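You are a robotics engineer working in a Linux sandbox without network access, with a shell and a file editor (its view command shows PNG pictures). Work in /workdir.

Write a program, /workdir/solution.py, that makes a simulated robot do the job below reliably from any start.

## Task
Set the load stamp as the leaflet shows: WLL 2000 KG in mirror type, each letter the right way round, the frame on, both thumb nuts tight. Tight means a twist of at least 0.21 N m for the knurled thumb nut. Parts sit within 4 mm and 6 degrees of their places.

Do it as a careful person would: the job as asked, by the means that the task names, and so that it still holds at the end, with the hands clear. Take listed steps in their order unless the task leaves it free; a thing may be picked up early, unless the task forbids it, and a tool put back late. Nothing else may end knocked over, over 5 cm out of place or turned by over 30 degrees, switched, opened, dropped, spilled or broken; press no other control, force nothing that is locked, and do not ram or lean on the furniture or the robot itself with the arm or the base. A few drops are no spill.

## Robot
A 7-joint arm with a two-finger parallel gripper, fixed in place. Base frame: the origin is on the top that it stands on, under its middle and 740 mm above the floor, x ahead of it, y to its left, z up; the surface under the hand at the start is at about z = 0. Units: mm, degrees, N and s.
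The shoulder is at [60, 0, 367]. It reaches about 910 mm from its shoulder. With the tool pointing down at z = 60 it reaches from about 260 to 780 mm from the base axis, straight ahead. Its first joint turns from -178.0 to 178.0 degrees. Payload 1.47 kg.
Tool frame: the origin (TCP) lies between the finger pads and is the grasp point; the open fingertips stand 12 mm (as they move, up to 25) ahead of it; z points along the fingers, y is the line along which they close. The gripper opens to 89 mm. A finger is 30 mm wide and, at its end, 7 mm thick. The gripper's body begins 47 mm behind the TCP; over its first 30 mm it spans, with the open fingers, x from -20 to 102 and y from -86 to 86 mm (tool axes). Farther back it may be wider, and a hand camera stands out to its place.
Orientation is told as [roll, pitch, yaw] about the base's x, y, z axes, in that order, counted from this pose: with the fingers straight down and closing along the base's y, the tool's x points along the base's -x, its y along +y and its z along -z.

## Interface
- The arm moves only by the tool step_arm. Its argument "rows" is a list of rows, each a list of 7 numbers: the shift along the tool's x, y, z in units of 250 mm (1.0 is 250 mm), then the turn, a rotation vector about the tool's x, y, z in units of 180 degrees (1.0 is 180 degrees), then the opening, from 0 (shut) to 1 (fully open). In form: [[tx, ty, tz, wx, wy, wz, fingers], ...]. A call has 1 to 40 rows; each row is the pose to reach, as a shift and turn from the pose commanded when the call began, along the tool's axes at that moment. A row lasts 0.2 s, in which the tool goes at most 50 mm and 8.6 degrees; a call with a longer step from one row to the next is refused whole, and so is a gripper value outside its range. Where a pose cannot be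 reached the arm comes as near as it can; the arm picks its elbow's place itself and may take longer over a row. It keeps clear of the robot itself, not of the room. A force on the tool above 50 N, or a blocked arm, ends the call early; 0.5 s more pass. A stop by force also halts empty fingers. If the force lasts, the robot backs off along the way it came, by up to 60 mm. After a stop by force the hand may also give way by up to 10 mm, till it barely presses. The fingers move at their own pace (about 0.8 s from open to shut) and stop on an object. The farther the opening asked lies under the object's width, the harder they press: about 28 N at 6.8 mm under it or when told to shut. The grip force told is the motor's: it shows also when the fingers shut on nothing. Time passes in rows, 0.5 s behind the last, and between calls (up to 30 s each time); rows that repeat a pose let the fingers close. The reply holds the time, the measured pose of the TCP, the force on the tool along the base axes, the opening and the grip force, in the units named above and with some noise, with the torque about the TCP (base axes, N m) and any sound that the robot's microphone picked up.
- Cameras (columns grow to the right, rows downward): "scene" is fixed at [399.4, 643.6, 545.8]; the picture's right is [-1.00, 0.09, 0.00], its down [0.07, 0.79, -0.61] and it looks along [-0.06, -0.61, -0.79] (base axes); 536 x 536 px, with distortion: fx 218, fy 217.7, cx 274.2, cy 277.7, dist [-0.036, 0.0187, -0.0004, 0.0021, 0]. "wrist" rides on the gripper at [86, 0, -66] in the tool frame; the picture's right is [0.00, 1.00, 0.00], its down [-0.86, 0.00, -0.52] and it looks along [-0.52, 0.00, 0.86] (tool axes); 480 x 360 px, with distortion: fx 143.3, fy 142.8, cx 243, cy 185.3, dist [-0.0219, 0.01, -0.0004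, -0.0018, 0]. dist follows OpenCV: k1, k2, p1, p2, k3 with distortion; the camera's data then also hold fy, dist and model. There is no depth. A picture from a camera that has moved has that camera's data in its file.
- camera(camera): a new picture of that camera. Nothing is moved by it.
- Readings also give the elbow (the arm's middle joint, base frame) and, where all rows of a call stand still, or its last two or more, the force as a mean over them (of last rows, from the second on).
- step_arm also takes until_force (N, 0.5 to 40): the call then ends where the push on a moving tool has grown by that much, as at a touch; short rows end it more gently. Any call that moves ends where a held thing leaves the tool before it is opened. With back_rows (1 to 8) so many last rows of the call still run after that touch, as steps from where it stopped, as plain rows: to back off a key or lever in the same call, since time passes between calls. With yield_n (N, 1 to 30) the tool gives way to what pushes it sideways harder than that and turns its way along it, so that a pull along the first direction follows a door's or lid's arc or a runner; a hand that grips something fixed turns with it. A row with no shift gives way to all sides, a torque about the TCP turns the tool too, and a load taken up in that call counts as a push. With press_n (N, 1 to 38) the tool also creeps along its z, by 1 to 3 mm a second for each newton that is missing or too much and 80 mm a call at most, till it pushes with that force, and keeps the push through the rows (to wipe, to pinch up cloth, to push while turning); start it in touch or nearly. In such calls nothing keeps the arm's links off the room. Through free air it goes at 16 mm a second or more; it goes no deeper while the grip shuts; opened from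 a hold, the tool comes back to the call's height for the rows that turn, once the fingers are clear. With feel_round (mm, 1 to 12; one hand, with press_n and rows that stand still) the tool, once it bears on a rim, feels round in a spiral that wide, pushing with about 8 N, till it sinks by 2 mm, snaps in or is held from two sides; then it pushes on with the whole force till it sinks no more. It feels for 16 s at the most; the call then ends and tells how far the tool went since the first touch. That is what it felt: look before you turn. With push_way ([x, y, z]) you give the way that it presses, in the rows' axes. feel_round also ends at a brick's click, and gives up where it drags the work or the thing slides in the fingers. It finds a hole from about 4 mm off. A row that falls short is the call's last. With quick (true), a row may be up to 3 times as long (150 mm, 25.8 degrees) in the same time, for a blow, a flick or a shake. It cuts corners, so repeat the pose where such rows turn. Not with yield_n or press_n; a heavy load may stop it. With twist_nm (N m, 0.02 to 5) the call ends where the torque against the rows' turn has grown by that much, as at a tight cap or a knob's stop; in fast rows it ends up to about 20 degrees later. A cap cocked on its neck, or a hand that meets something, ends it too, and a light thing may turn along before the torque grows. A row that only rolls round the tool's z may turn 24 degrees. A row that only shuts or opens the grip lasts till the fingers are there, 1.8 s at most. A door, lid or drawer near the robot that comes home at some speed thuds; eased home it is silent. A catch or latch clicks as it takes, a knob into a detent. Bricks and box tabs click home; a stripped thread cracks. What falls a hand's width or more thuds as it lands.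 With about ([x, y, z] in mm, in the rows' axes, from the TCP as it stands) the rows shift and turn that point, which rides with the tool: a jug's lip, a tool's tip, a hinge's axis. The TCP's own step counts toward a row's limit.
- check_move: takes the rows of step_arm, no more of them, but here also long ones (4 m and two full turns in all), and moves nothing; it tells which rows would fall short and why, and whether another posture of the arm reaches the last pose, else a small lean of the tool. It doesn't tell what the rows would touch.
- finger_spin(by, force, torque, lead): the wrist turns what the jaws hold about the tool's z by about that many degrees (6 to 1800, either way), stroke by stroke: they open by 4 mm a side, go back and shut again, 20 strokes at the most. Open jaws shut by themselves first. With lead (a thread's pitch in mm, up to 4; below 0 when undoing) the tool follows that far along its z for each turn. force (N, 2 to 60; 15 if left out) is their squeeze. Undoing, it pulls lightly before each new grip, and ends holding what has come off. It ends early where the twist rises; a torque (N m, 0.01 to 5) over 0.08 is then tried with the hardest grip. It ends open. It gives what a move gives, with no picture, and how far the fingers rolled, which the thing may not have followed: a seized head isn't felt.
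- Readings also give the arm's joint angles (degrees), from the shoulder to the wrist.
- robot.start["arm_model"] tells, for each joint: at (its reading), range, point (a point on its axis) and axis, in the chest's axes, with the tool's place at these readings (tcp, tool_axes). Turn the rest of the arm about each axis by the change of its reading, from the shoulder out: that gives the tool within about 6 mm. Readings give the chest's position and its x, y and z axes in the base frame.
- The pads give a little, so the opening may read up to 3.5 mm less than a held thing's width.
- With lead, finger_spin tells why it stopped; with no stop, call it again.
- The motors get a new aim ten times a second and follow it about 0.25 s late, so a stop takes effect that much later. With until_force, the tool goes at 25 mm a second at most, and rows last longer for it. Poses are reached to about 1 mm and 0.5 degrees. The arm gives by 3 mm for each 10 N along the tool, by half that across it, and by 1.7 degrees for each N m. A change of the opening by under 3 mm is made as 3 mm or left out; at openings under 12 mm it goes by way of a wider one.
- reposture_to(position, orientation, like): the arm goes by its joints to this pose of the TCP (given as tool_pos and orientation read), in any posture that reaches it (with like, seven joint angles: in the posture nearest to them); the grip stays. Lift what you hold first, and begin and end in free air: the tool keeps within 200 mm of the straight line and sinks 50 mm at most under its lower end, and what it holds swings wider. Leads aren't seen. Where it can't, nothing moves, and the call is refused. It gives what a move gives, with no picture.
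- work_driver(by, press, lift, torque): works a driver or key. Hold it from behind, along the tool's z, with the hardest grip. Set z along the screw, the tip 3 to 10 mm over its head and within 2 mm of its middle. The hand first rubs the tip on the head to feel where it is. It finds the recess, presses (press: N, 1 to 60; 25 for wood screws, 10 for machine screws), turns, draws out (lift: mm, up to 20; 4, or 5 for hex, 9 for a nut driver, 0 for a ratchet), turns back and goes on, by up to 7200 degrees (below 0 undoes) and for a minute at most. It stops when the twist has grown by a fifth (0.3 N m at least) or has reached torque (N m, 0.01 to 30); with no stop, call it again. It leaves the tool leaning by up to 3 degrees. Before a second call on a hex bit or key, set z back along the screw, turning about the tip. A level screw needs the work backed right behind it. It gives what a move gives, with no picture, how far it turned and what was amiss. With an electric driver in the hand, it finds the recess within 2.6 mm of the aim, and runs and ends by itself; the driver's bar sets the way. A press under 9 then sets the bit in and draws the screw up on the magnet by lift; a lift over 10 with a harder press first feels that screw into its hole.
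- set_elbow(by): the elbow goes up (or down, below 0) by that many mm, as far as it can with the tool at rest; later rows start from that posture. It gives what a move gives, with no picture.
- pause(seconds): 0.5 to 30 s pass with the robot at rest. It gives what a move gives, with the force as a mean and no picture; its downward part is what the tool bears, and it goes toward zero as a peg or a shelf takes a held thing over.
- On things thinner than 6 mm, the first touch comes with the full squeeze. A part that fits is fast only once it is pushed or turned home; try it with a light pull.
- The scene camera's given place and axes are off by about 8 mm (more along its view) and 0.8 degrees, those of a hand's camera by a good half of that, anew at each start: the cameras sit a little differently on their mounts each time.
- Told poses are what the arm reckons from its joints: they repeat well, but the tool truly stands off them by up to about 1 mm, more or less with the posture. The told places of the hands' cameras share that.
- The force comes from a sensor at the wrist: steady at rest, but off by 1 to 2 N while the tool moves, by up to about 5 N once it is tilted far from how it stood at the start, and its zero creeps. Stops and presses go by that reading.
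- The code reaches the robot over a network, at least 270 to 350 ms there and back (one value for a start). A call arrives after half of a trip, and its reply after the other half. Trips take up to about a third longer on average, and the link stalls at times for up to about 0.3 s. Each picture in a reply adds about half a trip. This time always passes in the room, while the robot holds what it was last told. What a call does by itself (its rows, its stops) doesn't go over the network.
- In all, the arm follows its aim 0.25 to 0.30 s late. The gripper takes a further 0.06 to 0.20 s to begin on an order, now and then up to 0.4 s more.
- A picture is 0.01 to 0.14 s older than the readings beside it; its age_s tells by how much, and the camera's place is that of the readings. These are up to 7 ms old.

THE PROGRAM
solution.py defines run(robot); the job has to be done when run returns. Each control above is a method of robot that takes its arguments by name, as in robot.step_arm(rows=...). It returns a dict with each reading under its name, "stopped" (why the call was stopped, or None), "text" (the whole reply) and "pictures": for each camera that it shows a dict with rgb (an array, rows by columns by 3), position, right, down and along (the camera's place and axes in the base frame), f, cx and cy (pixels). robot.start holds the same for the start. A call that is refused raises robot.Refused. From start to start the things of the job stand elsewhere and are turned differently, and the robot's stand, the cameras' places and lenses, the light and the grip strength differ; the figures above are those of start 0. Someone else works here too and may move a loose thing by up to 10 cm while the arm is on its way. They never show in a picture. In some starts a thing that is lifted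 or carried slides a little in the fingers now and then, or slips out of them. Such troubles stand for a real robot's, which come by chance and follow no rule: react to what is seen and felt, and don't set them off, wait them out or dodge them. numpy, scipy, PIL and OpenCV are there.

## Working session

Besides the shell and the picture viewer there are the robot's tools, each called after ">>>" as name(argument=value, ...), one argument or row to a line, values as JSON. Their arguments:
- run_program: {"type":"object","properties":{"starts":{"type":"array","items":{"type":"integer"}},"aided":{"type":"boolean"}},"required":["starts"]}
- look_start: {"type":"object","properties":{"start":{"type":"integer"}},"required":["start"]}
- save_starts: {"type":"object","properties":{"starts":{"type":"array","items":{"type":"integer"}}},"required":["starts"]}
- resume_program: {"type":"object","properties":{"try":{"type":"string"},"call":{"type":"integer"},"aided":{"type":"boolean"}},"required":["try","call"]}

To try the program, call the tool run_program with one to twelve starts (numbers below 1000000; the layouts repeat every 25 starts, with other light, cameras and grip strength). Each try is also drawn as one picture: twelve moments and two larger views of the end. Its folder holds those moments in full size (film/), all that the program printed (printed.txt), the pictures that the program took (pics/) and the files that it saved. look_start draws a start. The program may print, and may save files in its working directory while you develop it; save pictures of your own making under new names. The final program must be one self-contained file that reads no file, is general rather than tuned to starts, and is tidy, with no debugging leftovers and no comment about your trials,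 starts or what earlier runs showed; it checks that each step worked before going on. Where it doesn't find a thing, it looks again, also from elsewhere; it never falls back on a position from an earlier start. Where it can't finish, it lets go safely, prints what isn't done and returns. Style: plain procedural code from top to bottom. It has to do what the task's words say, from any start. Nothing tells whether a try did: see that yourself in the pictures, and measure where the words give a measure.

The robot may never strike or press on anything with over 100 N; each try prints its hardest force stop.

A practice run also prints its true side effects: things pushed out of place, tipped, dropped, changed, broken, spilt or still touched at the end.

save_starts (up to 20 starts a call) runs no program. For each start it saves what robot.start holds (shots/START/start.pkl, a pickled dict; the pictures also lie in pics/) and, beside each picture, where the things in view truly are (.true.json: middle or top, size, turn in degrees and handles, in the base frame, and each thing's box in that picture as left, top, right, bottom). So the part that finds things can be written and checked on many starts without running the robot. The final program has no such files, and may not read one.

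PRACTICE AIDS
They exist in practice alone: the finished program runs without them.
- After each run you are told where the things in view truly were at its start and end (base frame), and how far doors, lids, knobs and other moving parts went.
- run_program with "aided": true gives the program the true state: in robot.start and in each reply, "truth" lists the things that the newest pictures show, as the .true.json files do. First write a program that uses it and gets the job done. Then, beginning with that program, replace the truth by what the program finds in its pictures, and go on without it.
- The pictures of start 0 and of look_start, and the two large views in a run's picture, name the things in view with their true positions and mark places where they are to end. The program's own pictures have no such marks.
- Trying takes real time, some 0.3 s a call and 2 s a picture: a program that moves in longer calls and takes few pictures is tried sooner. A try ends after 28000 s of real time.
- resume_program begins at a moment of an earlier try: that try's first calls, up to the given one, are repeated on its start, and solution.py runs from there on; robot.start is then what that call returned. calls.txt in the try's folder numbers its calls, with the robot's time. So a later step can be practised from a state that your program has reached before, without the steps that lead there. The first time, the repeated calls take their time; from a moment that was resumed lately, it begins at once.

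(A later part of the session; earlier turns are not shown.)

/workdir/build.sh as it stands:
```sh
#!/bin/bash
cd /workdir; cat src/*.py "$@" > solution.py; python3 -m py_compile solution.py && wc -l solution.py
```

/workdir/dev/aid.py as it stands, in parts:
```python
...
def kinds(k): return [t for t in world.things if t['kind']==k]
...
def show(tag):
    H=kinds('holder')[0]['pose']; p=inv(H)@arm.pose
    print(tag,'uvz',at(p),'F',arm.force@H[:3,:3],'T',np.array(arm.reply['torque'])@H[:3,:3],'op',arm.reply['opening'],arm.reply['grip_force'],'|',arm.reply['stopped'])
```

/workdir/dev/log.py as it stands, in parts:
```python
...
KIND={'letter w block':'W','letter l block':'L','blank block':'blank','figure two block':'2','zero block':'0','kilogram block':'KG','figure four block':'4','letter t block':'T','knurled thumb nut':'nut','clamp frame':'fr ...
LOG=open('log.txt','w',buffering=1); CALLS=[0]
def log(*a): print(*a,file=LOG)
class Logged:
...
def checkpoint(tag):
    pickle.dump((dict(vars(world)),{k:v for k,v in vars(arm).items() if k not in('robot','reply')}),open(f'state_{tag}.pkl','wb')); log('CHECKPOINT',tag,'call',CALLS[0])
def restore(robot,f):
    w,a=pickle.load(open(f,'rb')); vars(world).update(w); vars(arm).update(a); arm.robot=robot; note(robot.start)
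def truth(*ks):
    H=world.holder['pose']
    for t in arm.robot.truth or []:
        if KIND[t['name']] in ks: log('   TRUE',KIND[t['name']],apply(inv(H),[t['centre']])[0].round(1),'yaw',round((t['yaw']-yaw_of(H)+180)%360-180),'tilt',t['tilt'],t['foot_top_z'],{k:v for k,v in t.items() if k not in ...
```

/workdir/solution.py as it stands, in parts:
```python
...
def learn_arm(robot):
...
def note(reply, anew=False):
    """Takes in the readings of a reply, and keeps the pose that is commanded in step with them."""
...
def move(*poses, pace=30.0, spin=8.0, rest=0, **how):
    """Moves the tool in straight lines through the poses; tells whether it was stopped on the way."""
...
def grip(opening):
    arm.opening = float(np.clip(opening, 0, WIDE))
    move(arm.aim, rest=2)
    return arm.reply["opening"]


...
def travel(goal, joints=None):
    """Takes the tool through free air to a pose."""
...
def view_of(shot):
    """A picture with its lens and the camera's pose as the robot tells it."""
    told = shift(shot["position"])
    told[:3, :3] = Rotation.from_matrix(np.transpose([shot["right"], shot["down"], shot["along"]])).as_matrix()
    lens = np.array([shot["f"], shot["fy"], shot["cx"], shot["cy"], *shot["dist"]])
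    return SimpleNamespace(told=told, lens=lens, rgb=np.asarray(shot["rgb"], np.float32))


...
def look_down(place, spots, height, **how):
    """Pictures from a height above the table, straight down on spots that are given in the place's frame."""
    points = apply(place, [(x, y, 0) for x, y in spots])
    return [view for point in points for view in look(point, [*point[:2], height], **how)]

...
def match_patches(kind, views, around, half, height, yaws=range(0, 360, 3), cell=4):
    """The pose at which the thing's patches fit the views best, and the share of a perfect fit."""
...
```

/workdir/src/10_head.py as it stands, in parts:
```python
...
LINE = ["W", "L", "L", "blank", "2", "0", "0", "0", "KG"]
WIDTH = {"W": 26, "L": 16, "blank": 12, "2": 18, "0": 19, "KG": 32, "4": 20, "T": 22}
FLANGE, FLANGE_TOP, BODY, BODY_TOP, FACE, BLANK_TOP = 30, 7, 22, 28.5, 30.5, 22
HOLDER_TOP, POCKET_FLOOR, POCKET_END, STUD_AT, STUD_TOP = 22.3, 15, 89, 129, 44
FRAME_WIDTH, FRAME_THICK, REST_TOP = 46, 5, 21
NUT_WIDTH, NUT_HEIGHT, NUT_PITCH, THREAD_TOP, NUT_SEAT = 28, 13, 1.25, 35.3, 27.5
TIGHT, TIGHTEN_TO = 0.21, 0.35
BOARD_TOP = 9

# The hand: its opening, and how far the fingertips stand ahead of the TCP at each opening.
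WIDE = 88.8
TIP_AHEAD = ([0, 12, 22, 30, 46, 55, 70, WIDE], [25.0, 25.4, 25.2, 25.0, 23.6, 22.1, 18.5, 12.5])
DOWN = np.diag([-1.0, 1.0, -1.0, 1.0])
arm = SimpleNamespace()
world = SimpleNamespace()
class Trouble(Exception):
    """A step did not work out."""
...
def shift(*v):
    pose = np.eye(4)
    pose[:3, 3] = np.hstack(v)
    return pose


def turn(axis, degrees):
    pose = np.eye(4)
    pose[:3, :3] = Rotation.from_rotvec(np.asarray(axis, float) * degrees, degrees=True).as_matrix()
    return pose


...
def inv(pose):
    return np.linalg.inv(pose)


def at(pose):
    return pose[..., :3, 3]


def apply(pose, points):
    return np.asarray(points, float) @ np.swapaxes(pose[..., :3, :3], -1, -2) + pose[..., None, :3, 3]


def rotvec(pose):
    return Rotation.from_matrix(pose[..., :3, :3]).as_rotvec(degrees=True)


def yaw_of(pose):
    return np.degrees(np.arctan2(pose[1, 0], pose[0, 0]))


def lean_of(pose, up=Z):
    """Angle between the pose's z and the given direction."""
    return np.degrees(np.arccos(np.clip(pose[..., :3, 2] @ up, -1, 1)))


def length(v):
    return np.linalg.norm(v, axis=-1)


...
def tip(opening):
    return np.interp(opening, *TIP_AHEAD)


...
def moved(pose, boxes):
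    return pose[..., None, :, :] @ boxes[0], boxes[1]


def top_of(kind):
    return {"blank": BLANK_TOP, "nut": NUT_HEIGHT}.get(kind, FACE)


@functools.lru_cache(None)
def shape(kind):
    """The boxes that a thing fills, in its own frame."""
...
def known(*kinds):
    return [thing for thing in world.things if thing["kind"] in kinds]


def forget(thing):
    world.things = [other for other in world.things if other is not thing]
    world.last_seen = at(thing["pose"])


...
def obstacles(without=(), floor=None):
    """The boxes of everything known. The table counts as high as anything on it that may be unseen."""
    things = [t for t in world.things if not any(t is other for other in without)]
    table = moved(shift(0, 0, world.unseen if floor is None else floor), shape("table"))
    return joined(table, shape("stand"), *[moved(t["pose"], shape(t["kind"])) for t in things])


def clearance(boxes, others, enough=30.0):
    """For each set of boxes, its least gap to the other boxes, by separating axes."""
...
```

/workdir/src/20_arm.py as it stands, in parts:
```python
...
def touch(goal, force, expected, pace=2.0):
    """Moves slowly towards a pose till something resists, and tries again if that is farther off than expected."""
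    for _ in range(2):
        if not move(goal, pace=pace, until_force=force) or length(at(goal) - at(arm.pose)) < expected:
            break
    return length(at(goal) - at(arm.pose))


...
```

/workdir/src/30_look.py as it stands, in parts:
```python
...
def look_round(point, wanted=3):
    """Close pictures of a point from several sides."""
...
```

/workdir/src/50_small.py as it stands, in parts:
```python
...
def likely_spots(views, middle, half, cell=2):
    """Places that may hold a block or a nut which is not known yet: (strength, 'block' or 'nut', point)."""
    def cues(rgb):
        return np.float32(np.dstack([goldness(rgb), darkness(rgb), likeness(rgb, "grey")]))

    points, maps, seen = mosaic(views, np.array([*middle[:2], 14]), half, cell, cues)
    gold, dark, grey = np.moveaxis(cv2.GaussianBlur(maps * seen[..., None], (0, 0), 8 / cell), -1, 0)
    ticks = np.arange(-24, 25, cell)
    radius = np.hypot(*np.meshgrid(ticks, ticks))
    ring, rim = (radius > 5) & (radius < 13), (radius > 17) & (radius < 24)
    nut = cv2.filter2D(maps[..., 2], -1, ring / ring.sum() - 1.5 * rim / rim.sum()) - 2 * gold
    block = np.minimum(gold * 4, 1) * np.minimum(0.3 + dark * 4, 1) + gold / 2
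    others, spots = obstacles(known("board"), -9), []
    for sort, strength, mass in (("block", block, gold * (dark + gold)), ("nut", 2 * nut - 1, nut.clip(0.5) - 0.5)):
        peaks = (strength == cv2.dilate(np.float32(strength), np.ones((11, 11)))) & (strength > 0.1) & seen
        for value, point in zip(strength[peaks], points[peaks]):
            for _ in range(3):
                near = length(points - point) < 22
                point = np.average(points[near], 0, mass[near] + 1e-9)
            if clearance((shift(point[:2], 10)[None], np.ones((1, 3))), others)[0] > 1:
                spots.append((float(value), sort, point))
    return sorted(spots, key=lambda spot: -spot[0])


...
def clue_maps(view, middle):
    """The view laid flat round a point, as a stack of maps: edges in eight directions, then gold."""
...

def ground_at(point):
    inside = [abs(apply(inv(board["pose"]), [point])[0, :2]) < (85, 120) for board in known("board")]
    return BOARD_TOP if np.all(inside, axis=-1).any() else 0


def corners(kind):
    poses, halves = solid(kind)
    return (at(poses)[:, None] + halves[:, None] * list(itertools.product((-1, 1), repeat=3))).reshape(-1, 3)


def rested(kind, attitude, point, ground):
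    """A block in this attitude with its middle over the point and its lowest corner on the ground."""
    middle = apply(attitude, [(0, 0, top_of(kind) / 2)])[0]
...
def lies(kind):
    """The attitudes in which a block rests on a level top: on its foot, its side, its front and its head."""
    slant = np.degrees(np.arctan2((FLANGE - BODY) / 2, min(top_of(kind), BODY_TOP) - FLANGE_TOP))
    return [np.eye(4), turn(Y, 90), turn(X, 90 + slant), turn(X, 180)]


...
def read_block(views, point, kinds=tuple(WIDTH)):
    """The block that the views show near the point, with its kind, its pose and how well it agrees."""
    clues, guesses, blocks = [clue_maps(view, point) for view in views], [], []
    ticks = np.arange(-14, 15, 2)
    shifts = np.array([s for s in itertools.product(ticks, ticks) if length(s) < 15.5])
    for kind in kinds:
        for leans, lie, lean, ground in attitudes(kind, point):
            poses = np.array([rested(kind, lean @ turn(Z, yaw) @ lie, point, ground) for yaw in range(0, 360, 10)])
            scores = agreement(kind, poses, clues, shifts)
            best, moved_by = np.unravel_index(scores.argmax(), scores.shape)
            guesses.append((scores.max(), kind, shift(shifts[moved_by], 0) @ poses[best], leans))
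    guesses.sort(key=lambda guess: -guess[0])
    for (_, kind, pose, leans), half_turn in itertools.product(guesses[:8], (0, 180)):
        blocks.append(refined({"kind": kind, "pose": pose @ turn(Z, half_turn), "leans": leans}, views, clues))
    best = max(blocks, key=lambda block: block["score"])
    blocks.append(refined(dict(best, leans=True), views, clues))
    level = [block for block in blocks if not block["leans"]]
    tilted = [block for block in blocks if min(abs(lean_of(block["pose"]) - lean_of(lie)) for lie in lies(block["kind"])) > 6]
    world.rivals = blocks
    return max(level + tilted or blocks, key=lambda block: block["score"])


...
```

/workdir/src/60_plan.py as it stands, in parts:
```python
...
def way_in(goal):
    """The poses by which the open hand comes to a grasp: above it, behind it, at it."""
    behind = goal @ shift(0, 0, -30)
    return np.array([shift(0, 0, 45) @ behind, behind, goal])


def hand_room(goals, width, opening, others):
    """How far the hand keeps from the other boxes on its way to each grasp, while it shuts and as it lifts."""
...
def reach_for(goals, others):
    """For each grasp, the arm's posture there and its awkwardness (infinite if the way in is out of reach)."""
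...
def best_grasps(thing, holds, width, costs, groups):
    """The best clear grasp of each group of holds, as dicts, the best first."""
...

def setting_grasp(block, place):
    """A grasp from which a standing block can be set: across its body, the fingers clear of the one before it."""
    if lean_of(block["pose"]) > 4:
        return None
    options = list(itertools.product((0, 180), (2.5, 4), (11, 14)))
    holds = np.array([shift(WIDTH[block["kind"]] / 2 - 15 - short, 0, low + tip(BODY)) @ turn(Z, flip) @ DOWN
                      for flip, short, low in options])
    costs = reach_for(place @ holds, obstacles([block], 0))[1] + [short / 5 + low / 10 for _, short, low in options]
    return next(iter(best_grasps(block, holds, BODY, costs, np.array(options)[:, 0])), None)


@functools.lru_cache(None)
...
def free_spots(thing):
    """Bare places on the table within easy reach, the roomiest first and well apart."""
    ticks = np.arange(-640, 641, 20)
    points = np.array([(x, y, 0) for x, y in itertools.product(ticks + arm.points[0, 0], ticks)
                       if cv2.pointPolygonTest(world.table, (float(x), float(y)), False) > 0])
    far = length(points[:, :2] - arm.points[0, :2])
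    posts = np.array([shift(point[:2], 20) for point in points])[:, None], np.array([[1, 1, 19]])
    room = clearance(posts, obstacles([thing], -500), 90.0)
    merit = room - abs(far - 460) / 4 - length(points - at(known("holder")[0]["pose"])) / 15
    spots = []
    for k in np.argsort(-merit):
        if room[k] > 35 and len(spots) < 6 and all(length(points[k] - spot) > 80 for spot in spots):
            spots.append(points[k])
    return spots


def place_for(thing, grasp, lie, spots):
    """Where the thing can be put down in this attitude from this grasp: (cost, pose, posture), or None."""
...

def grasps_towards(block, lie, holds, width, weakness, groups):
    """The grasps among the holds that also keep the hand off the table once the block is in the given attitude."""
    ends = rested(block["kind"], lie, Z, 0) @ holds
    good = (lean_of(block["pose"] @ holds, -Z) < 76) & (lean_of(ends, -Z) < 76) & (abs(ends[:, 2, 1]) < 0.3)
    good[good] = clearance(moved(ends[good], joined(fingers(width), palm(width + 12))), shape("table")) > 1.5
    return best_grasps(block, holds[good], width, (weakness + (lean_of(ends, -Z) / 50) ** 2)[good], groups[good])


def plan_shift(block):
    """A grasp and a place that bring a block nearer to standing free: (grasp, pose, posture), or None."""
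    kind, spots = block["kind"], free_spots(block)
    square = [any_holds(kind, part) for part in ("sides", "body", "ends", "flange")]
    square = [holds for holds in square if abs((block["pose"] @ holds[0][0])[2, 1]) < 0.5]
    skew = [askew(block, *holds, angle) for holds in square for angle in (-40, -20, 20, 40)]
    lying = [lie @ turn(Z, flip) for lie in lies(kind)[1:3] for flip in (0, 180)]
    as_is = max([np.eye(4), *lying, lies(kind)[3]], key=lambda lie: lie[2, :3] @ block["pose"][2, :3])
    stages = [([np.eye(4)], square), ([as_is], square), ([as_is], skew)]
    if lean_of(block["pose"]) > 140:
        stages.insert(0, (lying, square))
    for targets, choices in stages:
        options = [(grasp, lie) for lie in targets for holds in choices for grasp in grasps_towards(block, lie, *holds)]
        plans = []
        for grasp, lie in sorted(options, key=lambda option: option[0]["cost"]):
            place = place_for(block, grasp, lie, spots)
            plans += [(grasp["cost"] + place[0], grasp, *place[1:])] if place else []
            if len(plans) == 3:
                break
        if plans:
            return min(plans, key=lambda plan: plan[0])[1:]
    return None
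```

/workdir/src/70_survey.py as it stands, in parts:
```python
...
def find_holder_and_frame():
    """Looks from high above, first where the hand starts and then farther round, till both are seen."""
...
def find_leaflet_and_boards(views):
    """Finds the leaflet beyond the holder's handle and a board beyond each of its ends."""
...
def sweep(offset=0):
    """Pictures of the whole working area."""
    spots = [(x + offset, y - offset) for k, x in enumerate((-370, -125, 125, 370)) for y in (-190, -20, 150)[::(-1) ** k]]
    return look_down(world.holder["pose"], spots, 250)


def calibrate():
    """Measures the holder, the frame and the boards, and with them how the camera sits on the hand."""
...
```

```bash
cd /workdir && python3 - <<'E'
s=open('src/50_small.py').read()
s=s.replace("    world.rivals = blocks\n","")
s=s.replace('''    others, spots = obstacles(known("board"), -9), []
''','''    spots = []
''').replace('''            if clearance((shift(point[:2], 10)[None], np.ones((1, 3))), others)[0] > 1:
                spots.append((float(value), sort, point))
''','''            spots.append((float(value), sort, point))
''').replace("""Places that may hold a block or a nut which is not known yet: (strength""","""Places that may hold a block or a nut: (strength""")
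a=s.index("def ground_at"); b=s.index("def corners")
s=s[:a]+'''def ground_at(point):
    """The height of the large thing, or the table, on which something at this point would rest."""
    ground = 0
    for thing in known("board", "holder", "rest", "frame"):
        poses, halves = moved(thing["pose"], shape(thing["kind"]))
        under = (abs(apply(inv(poses), [point])[:, 0]) < halves)[:, :2].all(1) & (halves[:, :2].max(1) > 10)
        in_pocket = thing is world.holder and (abs(apply(inv(thing["pose"]), [point])[0, :2]) < (POCKET_END, 6)).all()
        ground = max([ground, POCKET_FLOOR] if in_pocket else [ground, *(at(poses)[:, 2] + halves[:, 2])[under]])
    return ground


'''+s[b:]
open('src/50_small.py','w').write(s)

s=open('src/70_survey.py').read()
s+='''

def middle_of(thing):
    return apply(thing["pose"], [(0, 0, top_of(thing["kind"]) / 2)])[0]


def is_free(point, without, margin):
    """Whether a point lies clear of the known things, but for those of the given kinds."""
    return clearance((shift(point)[None], np.ones((1, 3))), obstacles(known(*without), -9))[0] > margin


def inspect(sort, point):
    """Looks closely at a spot; the block or nut that is there, if any, becomes known."""
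    point = np.array([*point[:2], ground_at(point) + 12])
    views = look_round(point)
    if not views:
        return None
    if sort == "nut":
        spots = [spot for strength, found, spot in likely_spots(views, point, 44) if found == "nut" and strength > 0.4]
        point = min(spots, key=lambda spot: length(spot - point), default=point)
        thing = {"kind": "nut", "pose": shift(point[:2], ground_at(point))}
        thing["score"] = 3 * fit_edges([thing], views, (6, 3, 1.5), (8, 8, 0, 0, 0, 0)) / len(views)
    else:
        thing = read_block(views, point)
        if length((middle_of(thing) - point)[:2]) > 9:
            thing = max(thing, read_block(views, middle_of(thing)), key=lambda block: block["score"])
    if thing["score"] < 38 or not is_free(middle_of(thing), LARGE, 2):
        return None
    world.things.append(thing)
    return thing


def loose(kind):
    """The known things of a kind that are not in their place yet; a lying block may be of any kind."""
    things = [thing for thing in known(kind) if not thing.get("set") and lean_of(thing["pose"]) < 45]
    lying = [block for block in known(*WIDTH) if lean_of(block["pose"]) >= 45 and kind in WIDTH]
    return sorted(things, key=lambda thing: -thing["score"]) or sorted(lying, key=lambda block: block["kind"] != kind)


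def take_stock(views, middle, half, wanted=None):
    """Inspects the clear spots in the views that nothing explains, and faint ones till a wanted kind is found."""
    spots = likely_spots(views, middle, half)
    clear = [spot for spot in spots if spot[0] > (0.55 if spot[1] == "nut" else 0.22) and is_free(spot[2], ["board"], 1)]
    faint = [spot for spot in spots if wanted and (spot[1] == "nut") == (wanted == "nut")
             and not any(spot is other for other in clear) and is_free(spot[2], LARGE, 6)][:4]
    while clear or (faint and not loose(wanted)):
        clear.sort(key=lambda spot: length(spot[2] - at(arm.pose)))
        _, sort, point = (clear or faint).pop(0)
        if is_free(point, LARGE, 3):
            inspect(sort, point)


def search(kind):
    """Looks for a missing thing: first round the place where something was lost, then everywhere."""
    near = [(-70, -70), (70, -70), (70, 70), (-70, 70)]
    grip(WIDE)
    take_stock(look_down(shift(world.last_seen[:2], 0), near, 230), world.last_seen, 200, kind)
    for offset in (0, 60):
        if not loose(kind):
            take_stock(sweep(offset), at(world.holder["pose"]), 600, kind)
    if not loose(kind):
        raise Trouble(f"no {kind} is to be found")


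def survey():
    """Finds everything on the table."""
    world.mount, world.things, world.unseen = np.eye(4), [], 275
    world.lens_in_hand = inv(arm.pose) @ view_of(arm.reply["pictures"]["wrist"]).told
    move(shift(0, 0, max(0, 340 - at(arm.pose)[2])) @ arm.aim)
    find_leaflet_and_boards(find_holder_and_frame())
    world.unseen, world.last_seen = BOARD_TOP + FACE + 2.5, at(world.holder["pose"])
    take_stock(calibrate(), world.last_seen, 600)
    feet = [apply(thing["pose"], [(x, y, 0) for x in (-85, 85) for y in (-120, 120)]) for thing in known("board")]
    feet += [at(thing["pose"]) for thing in world.things] + [np.zeros(3)]
    world.table = cv2.convexHull(np.float32(np.vstack(feet)[:, :2]))
'''
open('src/70_survey.py','w').write(s)
s=open('src/10_head.py').read()
s=s.replace("BOARD_TOP = 9\n",'BOARD_TOP = 9\nLARGE = ("board", "holder", "rest", "frame")\n')
open('src/10_head.py','w').write(s)

s=open('src/60_plan.py').read()
a=s.index("def setting_grasp"); b=s.index("@functools.lru_cache(None)\ndef any_holds")
s=s[:a]+'''def setting_grasp(block, place):
    """A grasp across a standing block's body from which it can be set down at the place, or None."""
    if lean_of(block["pose"]) > 4:
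        return None
    options = list(itertools.product((0, 180), (-8, -4, 0, 4), (11, 14)))
    holds = np.array([shift(side, 0, low + tip(BODY)) @ turn(Z, flip) @ DOWN for flip, side, low in options])
    costs = reach_for(place @ holds, obstacles([block], 0))[1] + [abs(side) / 10 + low / 10 for _, side, low in options]
    return next(iter(best_grasps(block, holds, BODY, costs, np.array(options)[:, 0])), None)


'''+s[b:]
open('src/60_plan.py','w').write(s)
E
cat > src/75_hands.py <<'E'

# ---------------------------------------------------------------- picking up and putting down

def is_there(thing):
    """Whether a new picture shows the thing where it is believed to be."""
    view = snap()
    if thing["kind"] in WIDTH:
        shifts = np.array(list(itertools.product(range(-8, 9), repeat=2)))
        scores = agreement(thing["kind"], thing["pose"][None], [clue_maps(view, middle_of(thing))], shifts)[0]
        return scores.max() > 0.3 * thing["score"] and length(shifts[scores.argmax()]) < 3.5
    pose, nut = thing["pose"], thing["kind"] == "nut"
    agreeing = fit_edges([thing], [view], (4, 2, 1.5), (5, 5, 0, 0, 0, 0 if nut else 3))
    return agreeing > (12 if nut else 50) and length(at(thing["pose"]) - at(pose)) < 3


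def confirm(thing):
    """Inspects a thing that one picture did not show; it stays known only as what is really there."""
    forget(thing)
    grip(WIDE)
    found = thing["kind"] != "frame" and inspect("nut" if thing["kind"] == "nut" else "block", middle_of(thing))
    same = found and found["kind"] == thing["kind"] and length(middle_of(found) - middle_of(thing)) < 3
    if not same or (thing["kind"] not in ("0", "blank", "nut") and length(rotvec(inv(found["pose"]) @ thing["pose"])) > 10):
        raise Trouble(f"the {thing['kind']} is not where it was")
    forget(found)
    world.things.append(thing)


def pick_up(thing, grasp):
    for look_first in (True, False):
        above, behind, goal = way_in(thing["pose"] @ grasp["hold"])
        grip(grasp["opening"])
        travel(above, grasp["joints"])
        if not look_first or is_there(thing):
            break
        confirm(thing)
    above, behind, goal = way_in(thing["pose"] @ grasp["hold"])
    move(behind, until_force=8)
    if touch(goal, 6, 3, pace=5) > 3 or not 9 < grip(0) < grasp["opening"] - 3:
        grip(grasp["opening"])
        move(behind, above)
        forget(thing)
        raise Trouble(f"the fingers did not close on the {thing['kind']}")
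    arm.held, arm.hold, arm.width = thing, grasp["hold"], arm.reply["opening"]
    move(shift(0, 0, 60) @ goal, pace=20)
    if abs(arm.width - grasp["width"]) > 3.5 and grasp["width"] in (BODY, NUT_WIDTH, FRAME_WIDTH) and lean_of(thing["pose"]) < 4:
        raise Trouble(f"the {thing['kind']} sits askew in the fingers")


def height_over(place):
    return at(arm.held["pose"])[2] - at(place)[2]


def lower_onto(place, force=3, expected=14):
    """Lowers the held thing till it bears; tells how high over the place that is."""
    move(shift(0, 0, 20) @ place @ arm.hold, until_force=6)
    touch(shift(0, 0, -6) @ place @ arm.hold, force, expected)
    return height_over(place)


def release(place):
    arm.held["pose"], arm.held = place, None
    grip(arm.width + 12)


def put_down(place, joints):
    travel(shift(0, 0, 60) @ place @ arm.hold, joints)
    lower_onto(place)
    release(place)
    move(*way_in(arm.aim)[1::-1])


def let_go():
    """Frees the hand after a trouble: what it still holds is put down safely, and is to be looked for anew."""
    thing, arm.held = arm.held, None
    if thing and arm.reply["opening"] > 6 and grip(0) > 6:
        arm.held, arm.width = thing, arm.reply["opening"]
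        move(shift(0, 0, np.clip(90 - at(thing["pose"])[2], 0, 60)) @ arm.aim, pace=10)
        grasp = {"hold": arm.hold, "width": arm.width, "joints": arm.joints}
        if thing is world.frame:
            put_down(nearer_way_round(known("rest")[0]["pose"] @ shift(0, 0, REST_TOP)), None)
        else:
            plan = place_for(thing, grasp, nearest_lie(thing), free_spots(thing))
            if not plan:
                raise Trouble(f"there is no room to put the {thing['kind']} down")
            put_down(*plan[1:])
    if thing:
        forget(thing)
    move(shift(0, 0, np.clip(120 - at(arm.pose)[2], 0, 70)) @ arm.aim)


def shift_block(block):
    """Brings a block, or else a block that is in its way, to a free spot, standing if that can be done at once."""
    others = [other for other in known(*LINE) if not other.get("set") and length(at(other["pose"]) - at(block["pose"])) < 80]
    for thing in [block] + [other for other in others if other is not block]:
        plan = plan_shift(thing)
        if plan:
            pick_up(thing, plan[0])
            put_down(*plan[1:])
            forget(thing)
            grip(WIDE)
            inspect("block", middle_of(thing))
            return True
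    return False
E
cat > src/80_job.py <<'E'

# ---------------------------------------------------------------- setting the line

def on_holder(x, z):
    return world.holder["pose"] @ shift(x, 0, z)


def slot(n):
    """How far along the holder the middle of the line's nth block belongs."""
    return POCKET_END - sum(WIDTH[kind] for kind in LINE[:n]) - WIDTH[LINE[n]] / 2


def follow_holder(views, reaches=(4, 2, 1.5)):
    """Fits the holder anew, with all that is set on it; tells whether the views agree with it."""
    before = world.holder["pose"]
    agreeing = fit_edges([world.holder], views, reaches, (3, 3, 0, 0, 0, 2))
    if agreeing < 16 * len(views):
        world.holder["pose"] = before
    for thing in world.things:
        if thing.get("set"):
            thing["pose"] = world.holder["pose"] @ inv(before) @ thing["pose"]
    return agreeing >= 16 * len(views)


def measure_holder():
    """Looks at the holder from both ends, after seeking it from higher up if it is not where it was."""
    for attempt in range(2):
        if follow_holder(look_down(world.holder["pose"], [(-70, 0), (70, 0)], 190), (8, 4, 2, 1.5)):
            return
        before = world.holder["pose"]
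        views = look_down(before, [(-120, 0), (120, 0)], 330)
        change = match_patches("holder", views, at(before), 200, HOLDER_TOP)[0] @ inv(before)
        for thing in world.things:
            if thing.get("set") or thing is world.holder:
                thing["pose"] = change @ thing["pose"]
    raise Trouble("the holder is not to be seen")


def block_at_hand(kind, place):
    """A standing block of the kind and a grasp for setting it; blocks that lie or stand badly are shifted first."""
    for _ in range(8):
        if not loose(kind):
            search(kind)
        options = [(block, setting_grasp(block, place)) for block in loose(kind)]
        block, grasp = min(options, key=lambda option: option[1]["cost"] if option[1] else np.inf)
        if (grasp and grasp["cost"] < 9) or not any(shift_block(block) for block, _ in options):
            break
    if not grasp:
        raise Trouble(f"the fingers cannot get at the {kind}")
    return block, grasp


def sink_into_pocket(x, spiral):
    """Feels the held block into the pocket if it bears on the rim."""
    for _ in range(2):
        if height_over(on_holder(x, POCKET_FLOOR)) > 2.5:
            move(arm.aim, rest=10, press_n=8, feel_round=spiral)
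    if abs(height_over(on_holder(x, POCKET_FLOOR))) > 2.5:
        raise Trouble(f"the {arm.held['kind']} does not go into the pocket")


def push_home(block, x, hand):
    """Pushes a block along the pocket with the shut fingers, till it meets the one before it."""
    behind = x - WIDTH[block["kind"]] / 2 - FINGER_WIDTH / 2

    def pusher(beyond):
        return on_holder(behind + beyond, HOLDER_TOP + 2.5 + tip(0)) @ hand

    move(pusher(-GAP - 9), until_force=6)
    grip(0)
    left = touch(pusher(5), 4, 7.5)
    move(pusher(-8), shift(0, 0, 60) @ pusher(-8))
    if abs(left - 5) > 2.5:
        forget(block)
        raise Trouble(f"the {block['kind']} does not close up to the line")


def close_line(block, x, hand):
    """Takes the last block anew on the holder's top, slides it up to the line and presses it into its gap."""
    hold = shift(-5, 0, 11 + tip(BODY)) @ hand
    move(block["pose"] @ hold)
    arm.width = grip(0)
    arm.held, arm.hold = block, hold
    move(shift(0, 0, 2) @ arm.aim)
    touch(on_holder(x + 8, HOLDER_TOP + 2) @ hold, 2.5, 15)
    touch(shift(0, 0, POCKET_FLOOR - HOLDER_TOP - 5) @ arm.aim, 5, 5)
    sink_into_pocket(x, 2)
    release(on_holder(x, POCKET_FLOOR))
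    move(shift(0, 0, 60) @ arm.aim)


def set_block(n):
    """Sets the nth block a little short of its place and closes it up."""
    last, x = n == len(LINE) - 1, slot(n)
    landing = (-POCKET_END - 11, HOLDER_TOP) if last else (x - GAP, POCKET_FLOOR)
    block, grasp = block_at_hand(LINE[n], on_holder(*landing))
    pick_up(block, grasp)
    travel(shift(0, 0, 65) @ on_holder(*landing) @ arm.hold)
    if not follow_holder([snap()]):
        measure_holder()
        travel(shift(0, 0, 65) @ on_holder(*landing) @ arm.hold)
    hand = shift(-at(arm.hold)) @ arm.hold
    if lower_onto(on_holder(*landing), expected=17) > 12:
        raise Trouble(f"something is in the way of the {block['kind']}")
    if not last:
        sink_into_pocket(landing[0], 3)
    release(on_holder(*landing))
    (close_line if last else push_home)(block, x, hand)
    block["pose"] = on_holder(x, POCKET_FLOOR)
    grip(WIDE)
    if not is_there(block):
        confirm(block)
    block["set"] = True


# ---------------------------------------------------------------- the frame

def find_frame():
    """Finds the frame, however it lies: first round the place where it was, then in a wider ring."""
    frame = world.frame
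    forget(frame)
    grip(WIDE)
    around, views = shift(at(frame["pose"])[:2], 0), []
    for spots in ([(0, 0)], [(-170, -170), (170, -170), (170, 170), (-170, 170)]):
        views += look_down(around, spots, 330)
        pose, share = match_patches("frame", views, at(around), 300, REST_TOP, range(0, 180, 3))
        if share > 0.35:
            frame["pose"] = shift(0, 0, REST_TOP) @ pose
            if measure_frame():
                world.things.append(frame)
                return
    raise Trouble("the frame is not to be found")


def measure_frame():
    """Fits the frame's place, height and tilt to new pictures; tells whether they agree."""
    views = look_down(shift(0, 0, -at(world.frame["pose"])[2]) @ world.frame["pose"], [(-80, 0), (80, 0)], 190)
    return fit_edges([world.frame], views, (14, 8, 4, 2, 1.5), (9, 9, 9, 3, 3, 5)) > 100


def nearer_way_round(place):
    """The place for the held frame, either end first, that the arm reaches more easily."""
    places = np.array([place, place @ turn(Z, 180)])
    joints, costs = reach_for(places @ arm.hold, obstacles([arm.held], 0))
    return places[(costs + abs(joints[:, 6] - arm.joints[6]) / 200).argmin()]


def measure_frame_in_hand():
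    frame = arm.held
    agreeing = fit_edges([frame], [snap()], (16, 10, 5, 2, 1.5), (6, 0, 4, 0, 4, 0), shift(-at(arm.pose)) @ arm.pose)
    if agreeing < 25:
        raise Trouble("the frame does not sit square in the fingers")
    arm.hold = inv(frame["pose"]) @ arm.pose


def put_frame_on():
    frame = world.frame
    grip(WIDE)
    measure_holder()
    if not known("frame"):
        find_frame()
    options = list(itertools.product((0, 180), (0, -12, 12), (-1, 1.7)))
    holds = np.array([shift(side, 0, low + tip(FRAME_WIDTH)) @ turn(Z, flip) @ DOWN for flip, side, low in options])
    costs = np.array([abs(side) / 8 + low for _, side, low in options])
    grasps = best_grasps(frame, holds, FRAME_WIDTH, costs, np.array(options)[:, 0])
    if not grasps:
        raise Trouble("the fingers cannot get at the frame")
    pick_up(frame, grasps[0])
    seat = nearer_way_round(on_holder(0, HOLDER_TOP))
    travel(shift(0, 0, 50) @ seat @ arm.hold)
    for yaw in (0, 0.5, -0.5, 0, 1, -1):
        move(shift(0, 0, 32) @ seat @ arm.hold, rest=1)
        measure_frame_in_hand()
        move(shift(0, 0, 25) @ seat @ turn(Z, yaw) @ arm.hold, rest=1)
        touch(seat @ turn(Z, yaw) @ arm.hold, 3, 3)
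        if height_over(seat) > 18:
            move(arm.aim, rest=10, press_n=8, feel_round=2)
        if height_over(seat) < 18:
            touch(shift(0, 0, -height_over(seat)) @ arm.aim, 8, 3)
            break
    else:
        raise Trouble("the frame does not go onto the studs")
    release(frame["pose"])
    move(shift(0, 0, 70) @ arm.aim)
    grip(WIDE)
    if not measure_frame() or length(apply(inv(seat) @ frame["pose"], [(STUD_AT, 0, 0), (-STUD_AT, 0, 0)]) - [(STUD_AT, 0, 0), (-STUD_AT, 0, 0)]).max() > 3:
        raise Trouble("the frame is not seated")
    frame["pose"], frame["set"] = seat, True


# ---------------------------------------------------------------- the nuts

def over_stud(x, z, hold):
    """The easiest clear way for a nut in this hold to sit on the stud, and the arm's posture for it."""
    places = np.array([on_holder(x, z) @ turn(Z, yaw) for yaw in range(0, 360, 30)])
    others = obstacles(known("nut"), 0)
    joints, costs = reach_for(places @ hold, others)
    costs += np.where(hand_room(places @ hold, NUT_WIDTH, NUT_WIDTH + 12, others) > 1, abs(joints[:, 6]) / 100, np.inf)
    if costs.min() == np.inf:
        raise Trouble("the stud is out of reach")
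    return places[costs.argmin()], joints[costs.argmin()]


def put_nut_on(x):
    """Drops a nut over the stud at x, down to where the thread begins."""
    if not loose("nut"):
        search("nut")
    nut = min(loose("nut"), key=lambda nut: length(at(nut["pose"]) - at(on_holder(x, 0))))
    options = list(itertools.product(range(0, 360, 20), (0, -20, 20), (0, -4, 4), (3, 6)))
    holds = np.array([turn(Z, yaw) @ shift(side, 0, low + abs(tilt) / 4) @ turn(Y, tilt) @ shift(0, 0, tip(NUT_WIDTH)) @ DOWN
                      for yaw, tilt, side, low in options])
    costs = np.array([abs(tilt) / 10 + abs(side) / 4 + low / 5 for _, tilt, side, low in options])
    grasps = best_grasps(nut, holds, NUT_WIDTH, costs, np.arange(len(holds)) // 6)
    if not grasps:
        raise Trouble("the fingers cannot get at the nut")
    pick_up(nut, grasps[0])
    place, joints = over_stud(x, THREAD_TOP, arm.hold)
    travel(shift(0, 0, 50) @ place @ arm.hold, joints)
    lower_onto(place, expected=17)
    if height_over(place) > 2.5:
        move(arm.aim, rest=10, press_n=6, feel_round=4)
    if abs(height_over(place)) > 3:
        raise Trouble("the nut does not go onto the stud")
    release(place)
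    nut["set"] = True
    move(shift(0, 0, 50) @ arm.aim)


def twist_held(nut):
    """Grips the nut hard and turns it on till it resists; tells the twist that it then bears, in N m."""
    move(arm.aim, rest=3)
    idle = arm.reply["torque"][2]
    grip(0)
    move(arm.aim @ turn(Z, 24), spin=1, twist_nm=TIGHTEN_TO, rest=3)
    twist = arm.reply["torque"][2] - idle
    grip(NUT_WIDTH + 12)
    return twist


def tighten_nut(x):
    nut = min(known("nut"), key=lambda nut: length(at(nut["pose"]) - at(on_holder(x, NUT_SEAT))))
    hold = shift(0, 0, 4 + tip(NUT_WIDTH)) @ DOWN
    grip(NUT_WIDTH + 12)
    for call in range(10):
        place, joints = over_stud(x, at(nut["pose"])[2], hold)
        if not call:
            travel(shift(0, 0, 45) @ place @ hold, joints)
        yaw = yaw_of(arm.aim @ inv(hold)) - yaw_of(place)
        move(place @ turn(Z, yaw) @ hold, until_force=6)
        top = at(arm.pose)[2]
        note(arm.robot.finger_spin(by=1440, force=25, torque=TIGHTEN_TO, lead=NUT_PITCH), True)
        arm.opening = arm.reply["opening"]
        nut["pose"] = on_holder(x, max(NUT_SEAT, at(nut["pose"])[2] - top + at(arm.pose)[2]))
        if arm.reply["stopped"]:
            break
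    twist = twist_held(nut)
    print("twist", twist, at(nut["pose"])[2])
    move(shift(0, 0, 60) @ arm.aim)


# ---------------------------------------------------------------- the job

def insist(step, *arguments):
    """Does a step; after a trouble it frees the hand and begins the step again, a few times."""
    for attempt in range(8):
        try:
            return step(*arguments)
        except Trouble as trouble:
            print(f"Trying again: {trouble}.")
            reason = trouble
            let_go()
    raise reason


def steps():
    return ([(f"block {n + 1} ({kind})", set_block, n) for n, kind in enumerate(LINE)] + [("the frame", put_frame_on)]
            + [(f"the {name} nut", step, x) for name, x in (("first", STUD_AT), ("second", -STUD_AT))
               for step in (put_nut_on, tighten_nut)])


def run(robot):
    learn_arm(robot)
    survey()
    for name, *step in steps():
        insist(*step)
E
sed -i 's/^WIDE = 88.8$/WIDE, FINGER_WIDTH = 88.8, 30/; s/^BOARD_TOP = 9$/BOARD_TOP = 9\nGAP = 16  # how far short of its place a block is let into the pocket/' src/10_head.py
python3 - <<'E'
s=open('/workdir/src/60_plan.py').read()
s=s.replace('''    lying = [lie @ turn(Z, flip) for lie in lies(kind)[1:3] for flip in (0, 180)]
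    as_is = max([np.eye(4), *lying, lies(kind)[3]], key=lambda lie: lie[2, :3] @ block["pose"][2, :3])
    stages = [([np.eye(4)], square), ([as_is], square), ([as_is], skew)]
    if lean_of(block["pose"]) > 140:
        stages.insert(0, (lying, square))
''','''    stages = [([np.eye(4)], square), ([nearest_lie(block)], square), ([nearest_lie(block)], skew)]
    if lean_of(block["pose"]) > 140:
        stages.insert(0, ([lie @ turn(Z, flip) for lie in lies(kind)[1:3] for flip in (0, 180)], square))
''')
s=s.replace('''def grasps_towards(''','''def nearest_lie(thing):
    """The way of resting on a level top that is nearest to the thing's attitude."""
    choices = [lie @ turn(Z, flip) for lie in lies(thing["kind"]) for flip in (0, 180)]
    return max(choices, key=lambda lie: lie[2, :3] @ thing["pose"][2, :3] - 1e-6 * length(rotvec(lie)))


def grasps_towards(''')
open('/workdir/src/60_plan.py','w').write(s)
E
cat > dev/main.py <<'E'
RESUME=None
try: RESUME=open('/workdir/dev/resume.txt').read().split() or None
except FileNotFoundError: pass
def spy(name,show):
    f=globals()[name]
    def g(*a,**k):
        t0=time.process_time(); r=f(*a,**k); log('  ##',name,show(r,*a,**k),f'{time.process_time()-t0:.1f}s'); return r
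    globals()[name]=g
def rel(P): p=inv(world.holder['pose'])@P; return f"uvz{at(p).round(1)} yaw{yaw_of(p):.0f} lean{lean_of(p):.0f}"
def desc(t): return t and f"{t['kind']} {rel(t['pose'])} s{t.get('score',0):.0f}"
spy('inspect',lambda r,s,p:f"{s} {apply(inv(world.holder['pose']),[p])[0].round()} -> {desc(r)}")
spy('is_there',lambda r,t:f"{desc(t)} {r}")
spy('fit_edges',lambda r,T,V,reaches,*a,**k:f"{r} {len(V)}v "+(desc(T[0]) if T and T[0]['kind']!='holder' else str(at(T[0]['pose']).round(2))+f" {yaw_of(T[0]['pose']):.2f}") if T else '')
_fit=fit_edges
def fit_edges(T,*a,**k):
    return (_fit if T and T[0]['kind'] not in WIDTH else _fit.__closure__[0].cell_contents)(T,*a,**k)
_agree=agreement
def agreement(kind,poses,clues,shifts=np.zeros((1,2))):
    r=_agree(kind,poses,clues,shifts)
    if len(shifts)==289: log('  ## agreement',r.max().round(),shifts[r.argmax()])
    return r
spy('plan_shift',lambda r,b:f"{desc(b)} -> "+(f"w{r[0]['width']:.0f} cost{r[0]['cost']:.1f} tilt{lean_of(b['pose']@r[0]['hold'],-Z):.0f} to {rel(r[1])} tilt{lean_of(r[1]@r[0]['hold'],-Z):.0f}" if r else 'None'))
spy('setting_grasp',lambda r,b,p:f"{desc(b)} -> "+(f"cost{r['cost']:.1f} side{at(r['hold'])[0]}" if r else 'None'))
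spy('height_over',lambda r,p:f"{r:.1f}")
spy('touch',lambda r,*a,**k:f"{r:.1f}")
_print=print
def print(*a,**k):
    _print(*a,**k)
    if 'file' not in k: _print('PRINT',*a,file=LOG)
_snap=snap; VIEWS=[]
def snap():
    v=_snap(); VIEWS.append((CALLS[0],v.told,v.lens,v.gap,v.rgb.astype(np.uint8)))
    if arm.held: truth(arm.held['kind']); log('   HELD',desc(arm.held))
    return v
def run(robot):
    robot=Logged(robot); learn_arm(robot) if not RESUME else None
    try:
        first=0
        if RESUME: restore(robot,f'/workdir/runs/{RESUME[0]}/state_{RESUME[1]}.pkl'); first=int(RESUME[1])
        else: survey()
        for k,(name,*step) in list(enumerate(steps()))[first:]:
            checkpoint(k); log('STEP',name); insist(*step)
            grip(WIDE); _snap(); truth(*KIND.values()) if k in (8,9,13) else truth(LINE[k] if k<9 else 'nut')
    except Exception:
        import traceback; print(traceback.format_exc()[-900:])
    finally: pickle.dump(VIEWS,open('views.pkl','wb'))
E
: > dev/resume.txt; ./build.sh dev/log.py dev/main.py && python3 -c "
import os; os.chdir('/tmp')
exec(open('/workdir/solution.py').read()); print(_fit.__closure__[0].cell_contents)"
```

```text
1608 solution.py
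<function fit_edges at 0x7f050cd2b880>
```

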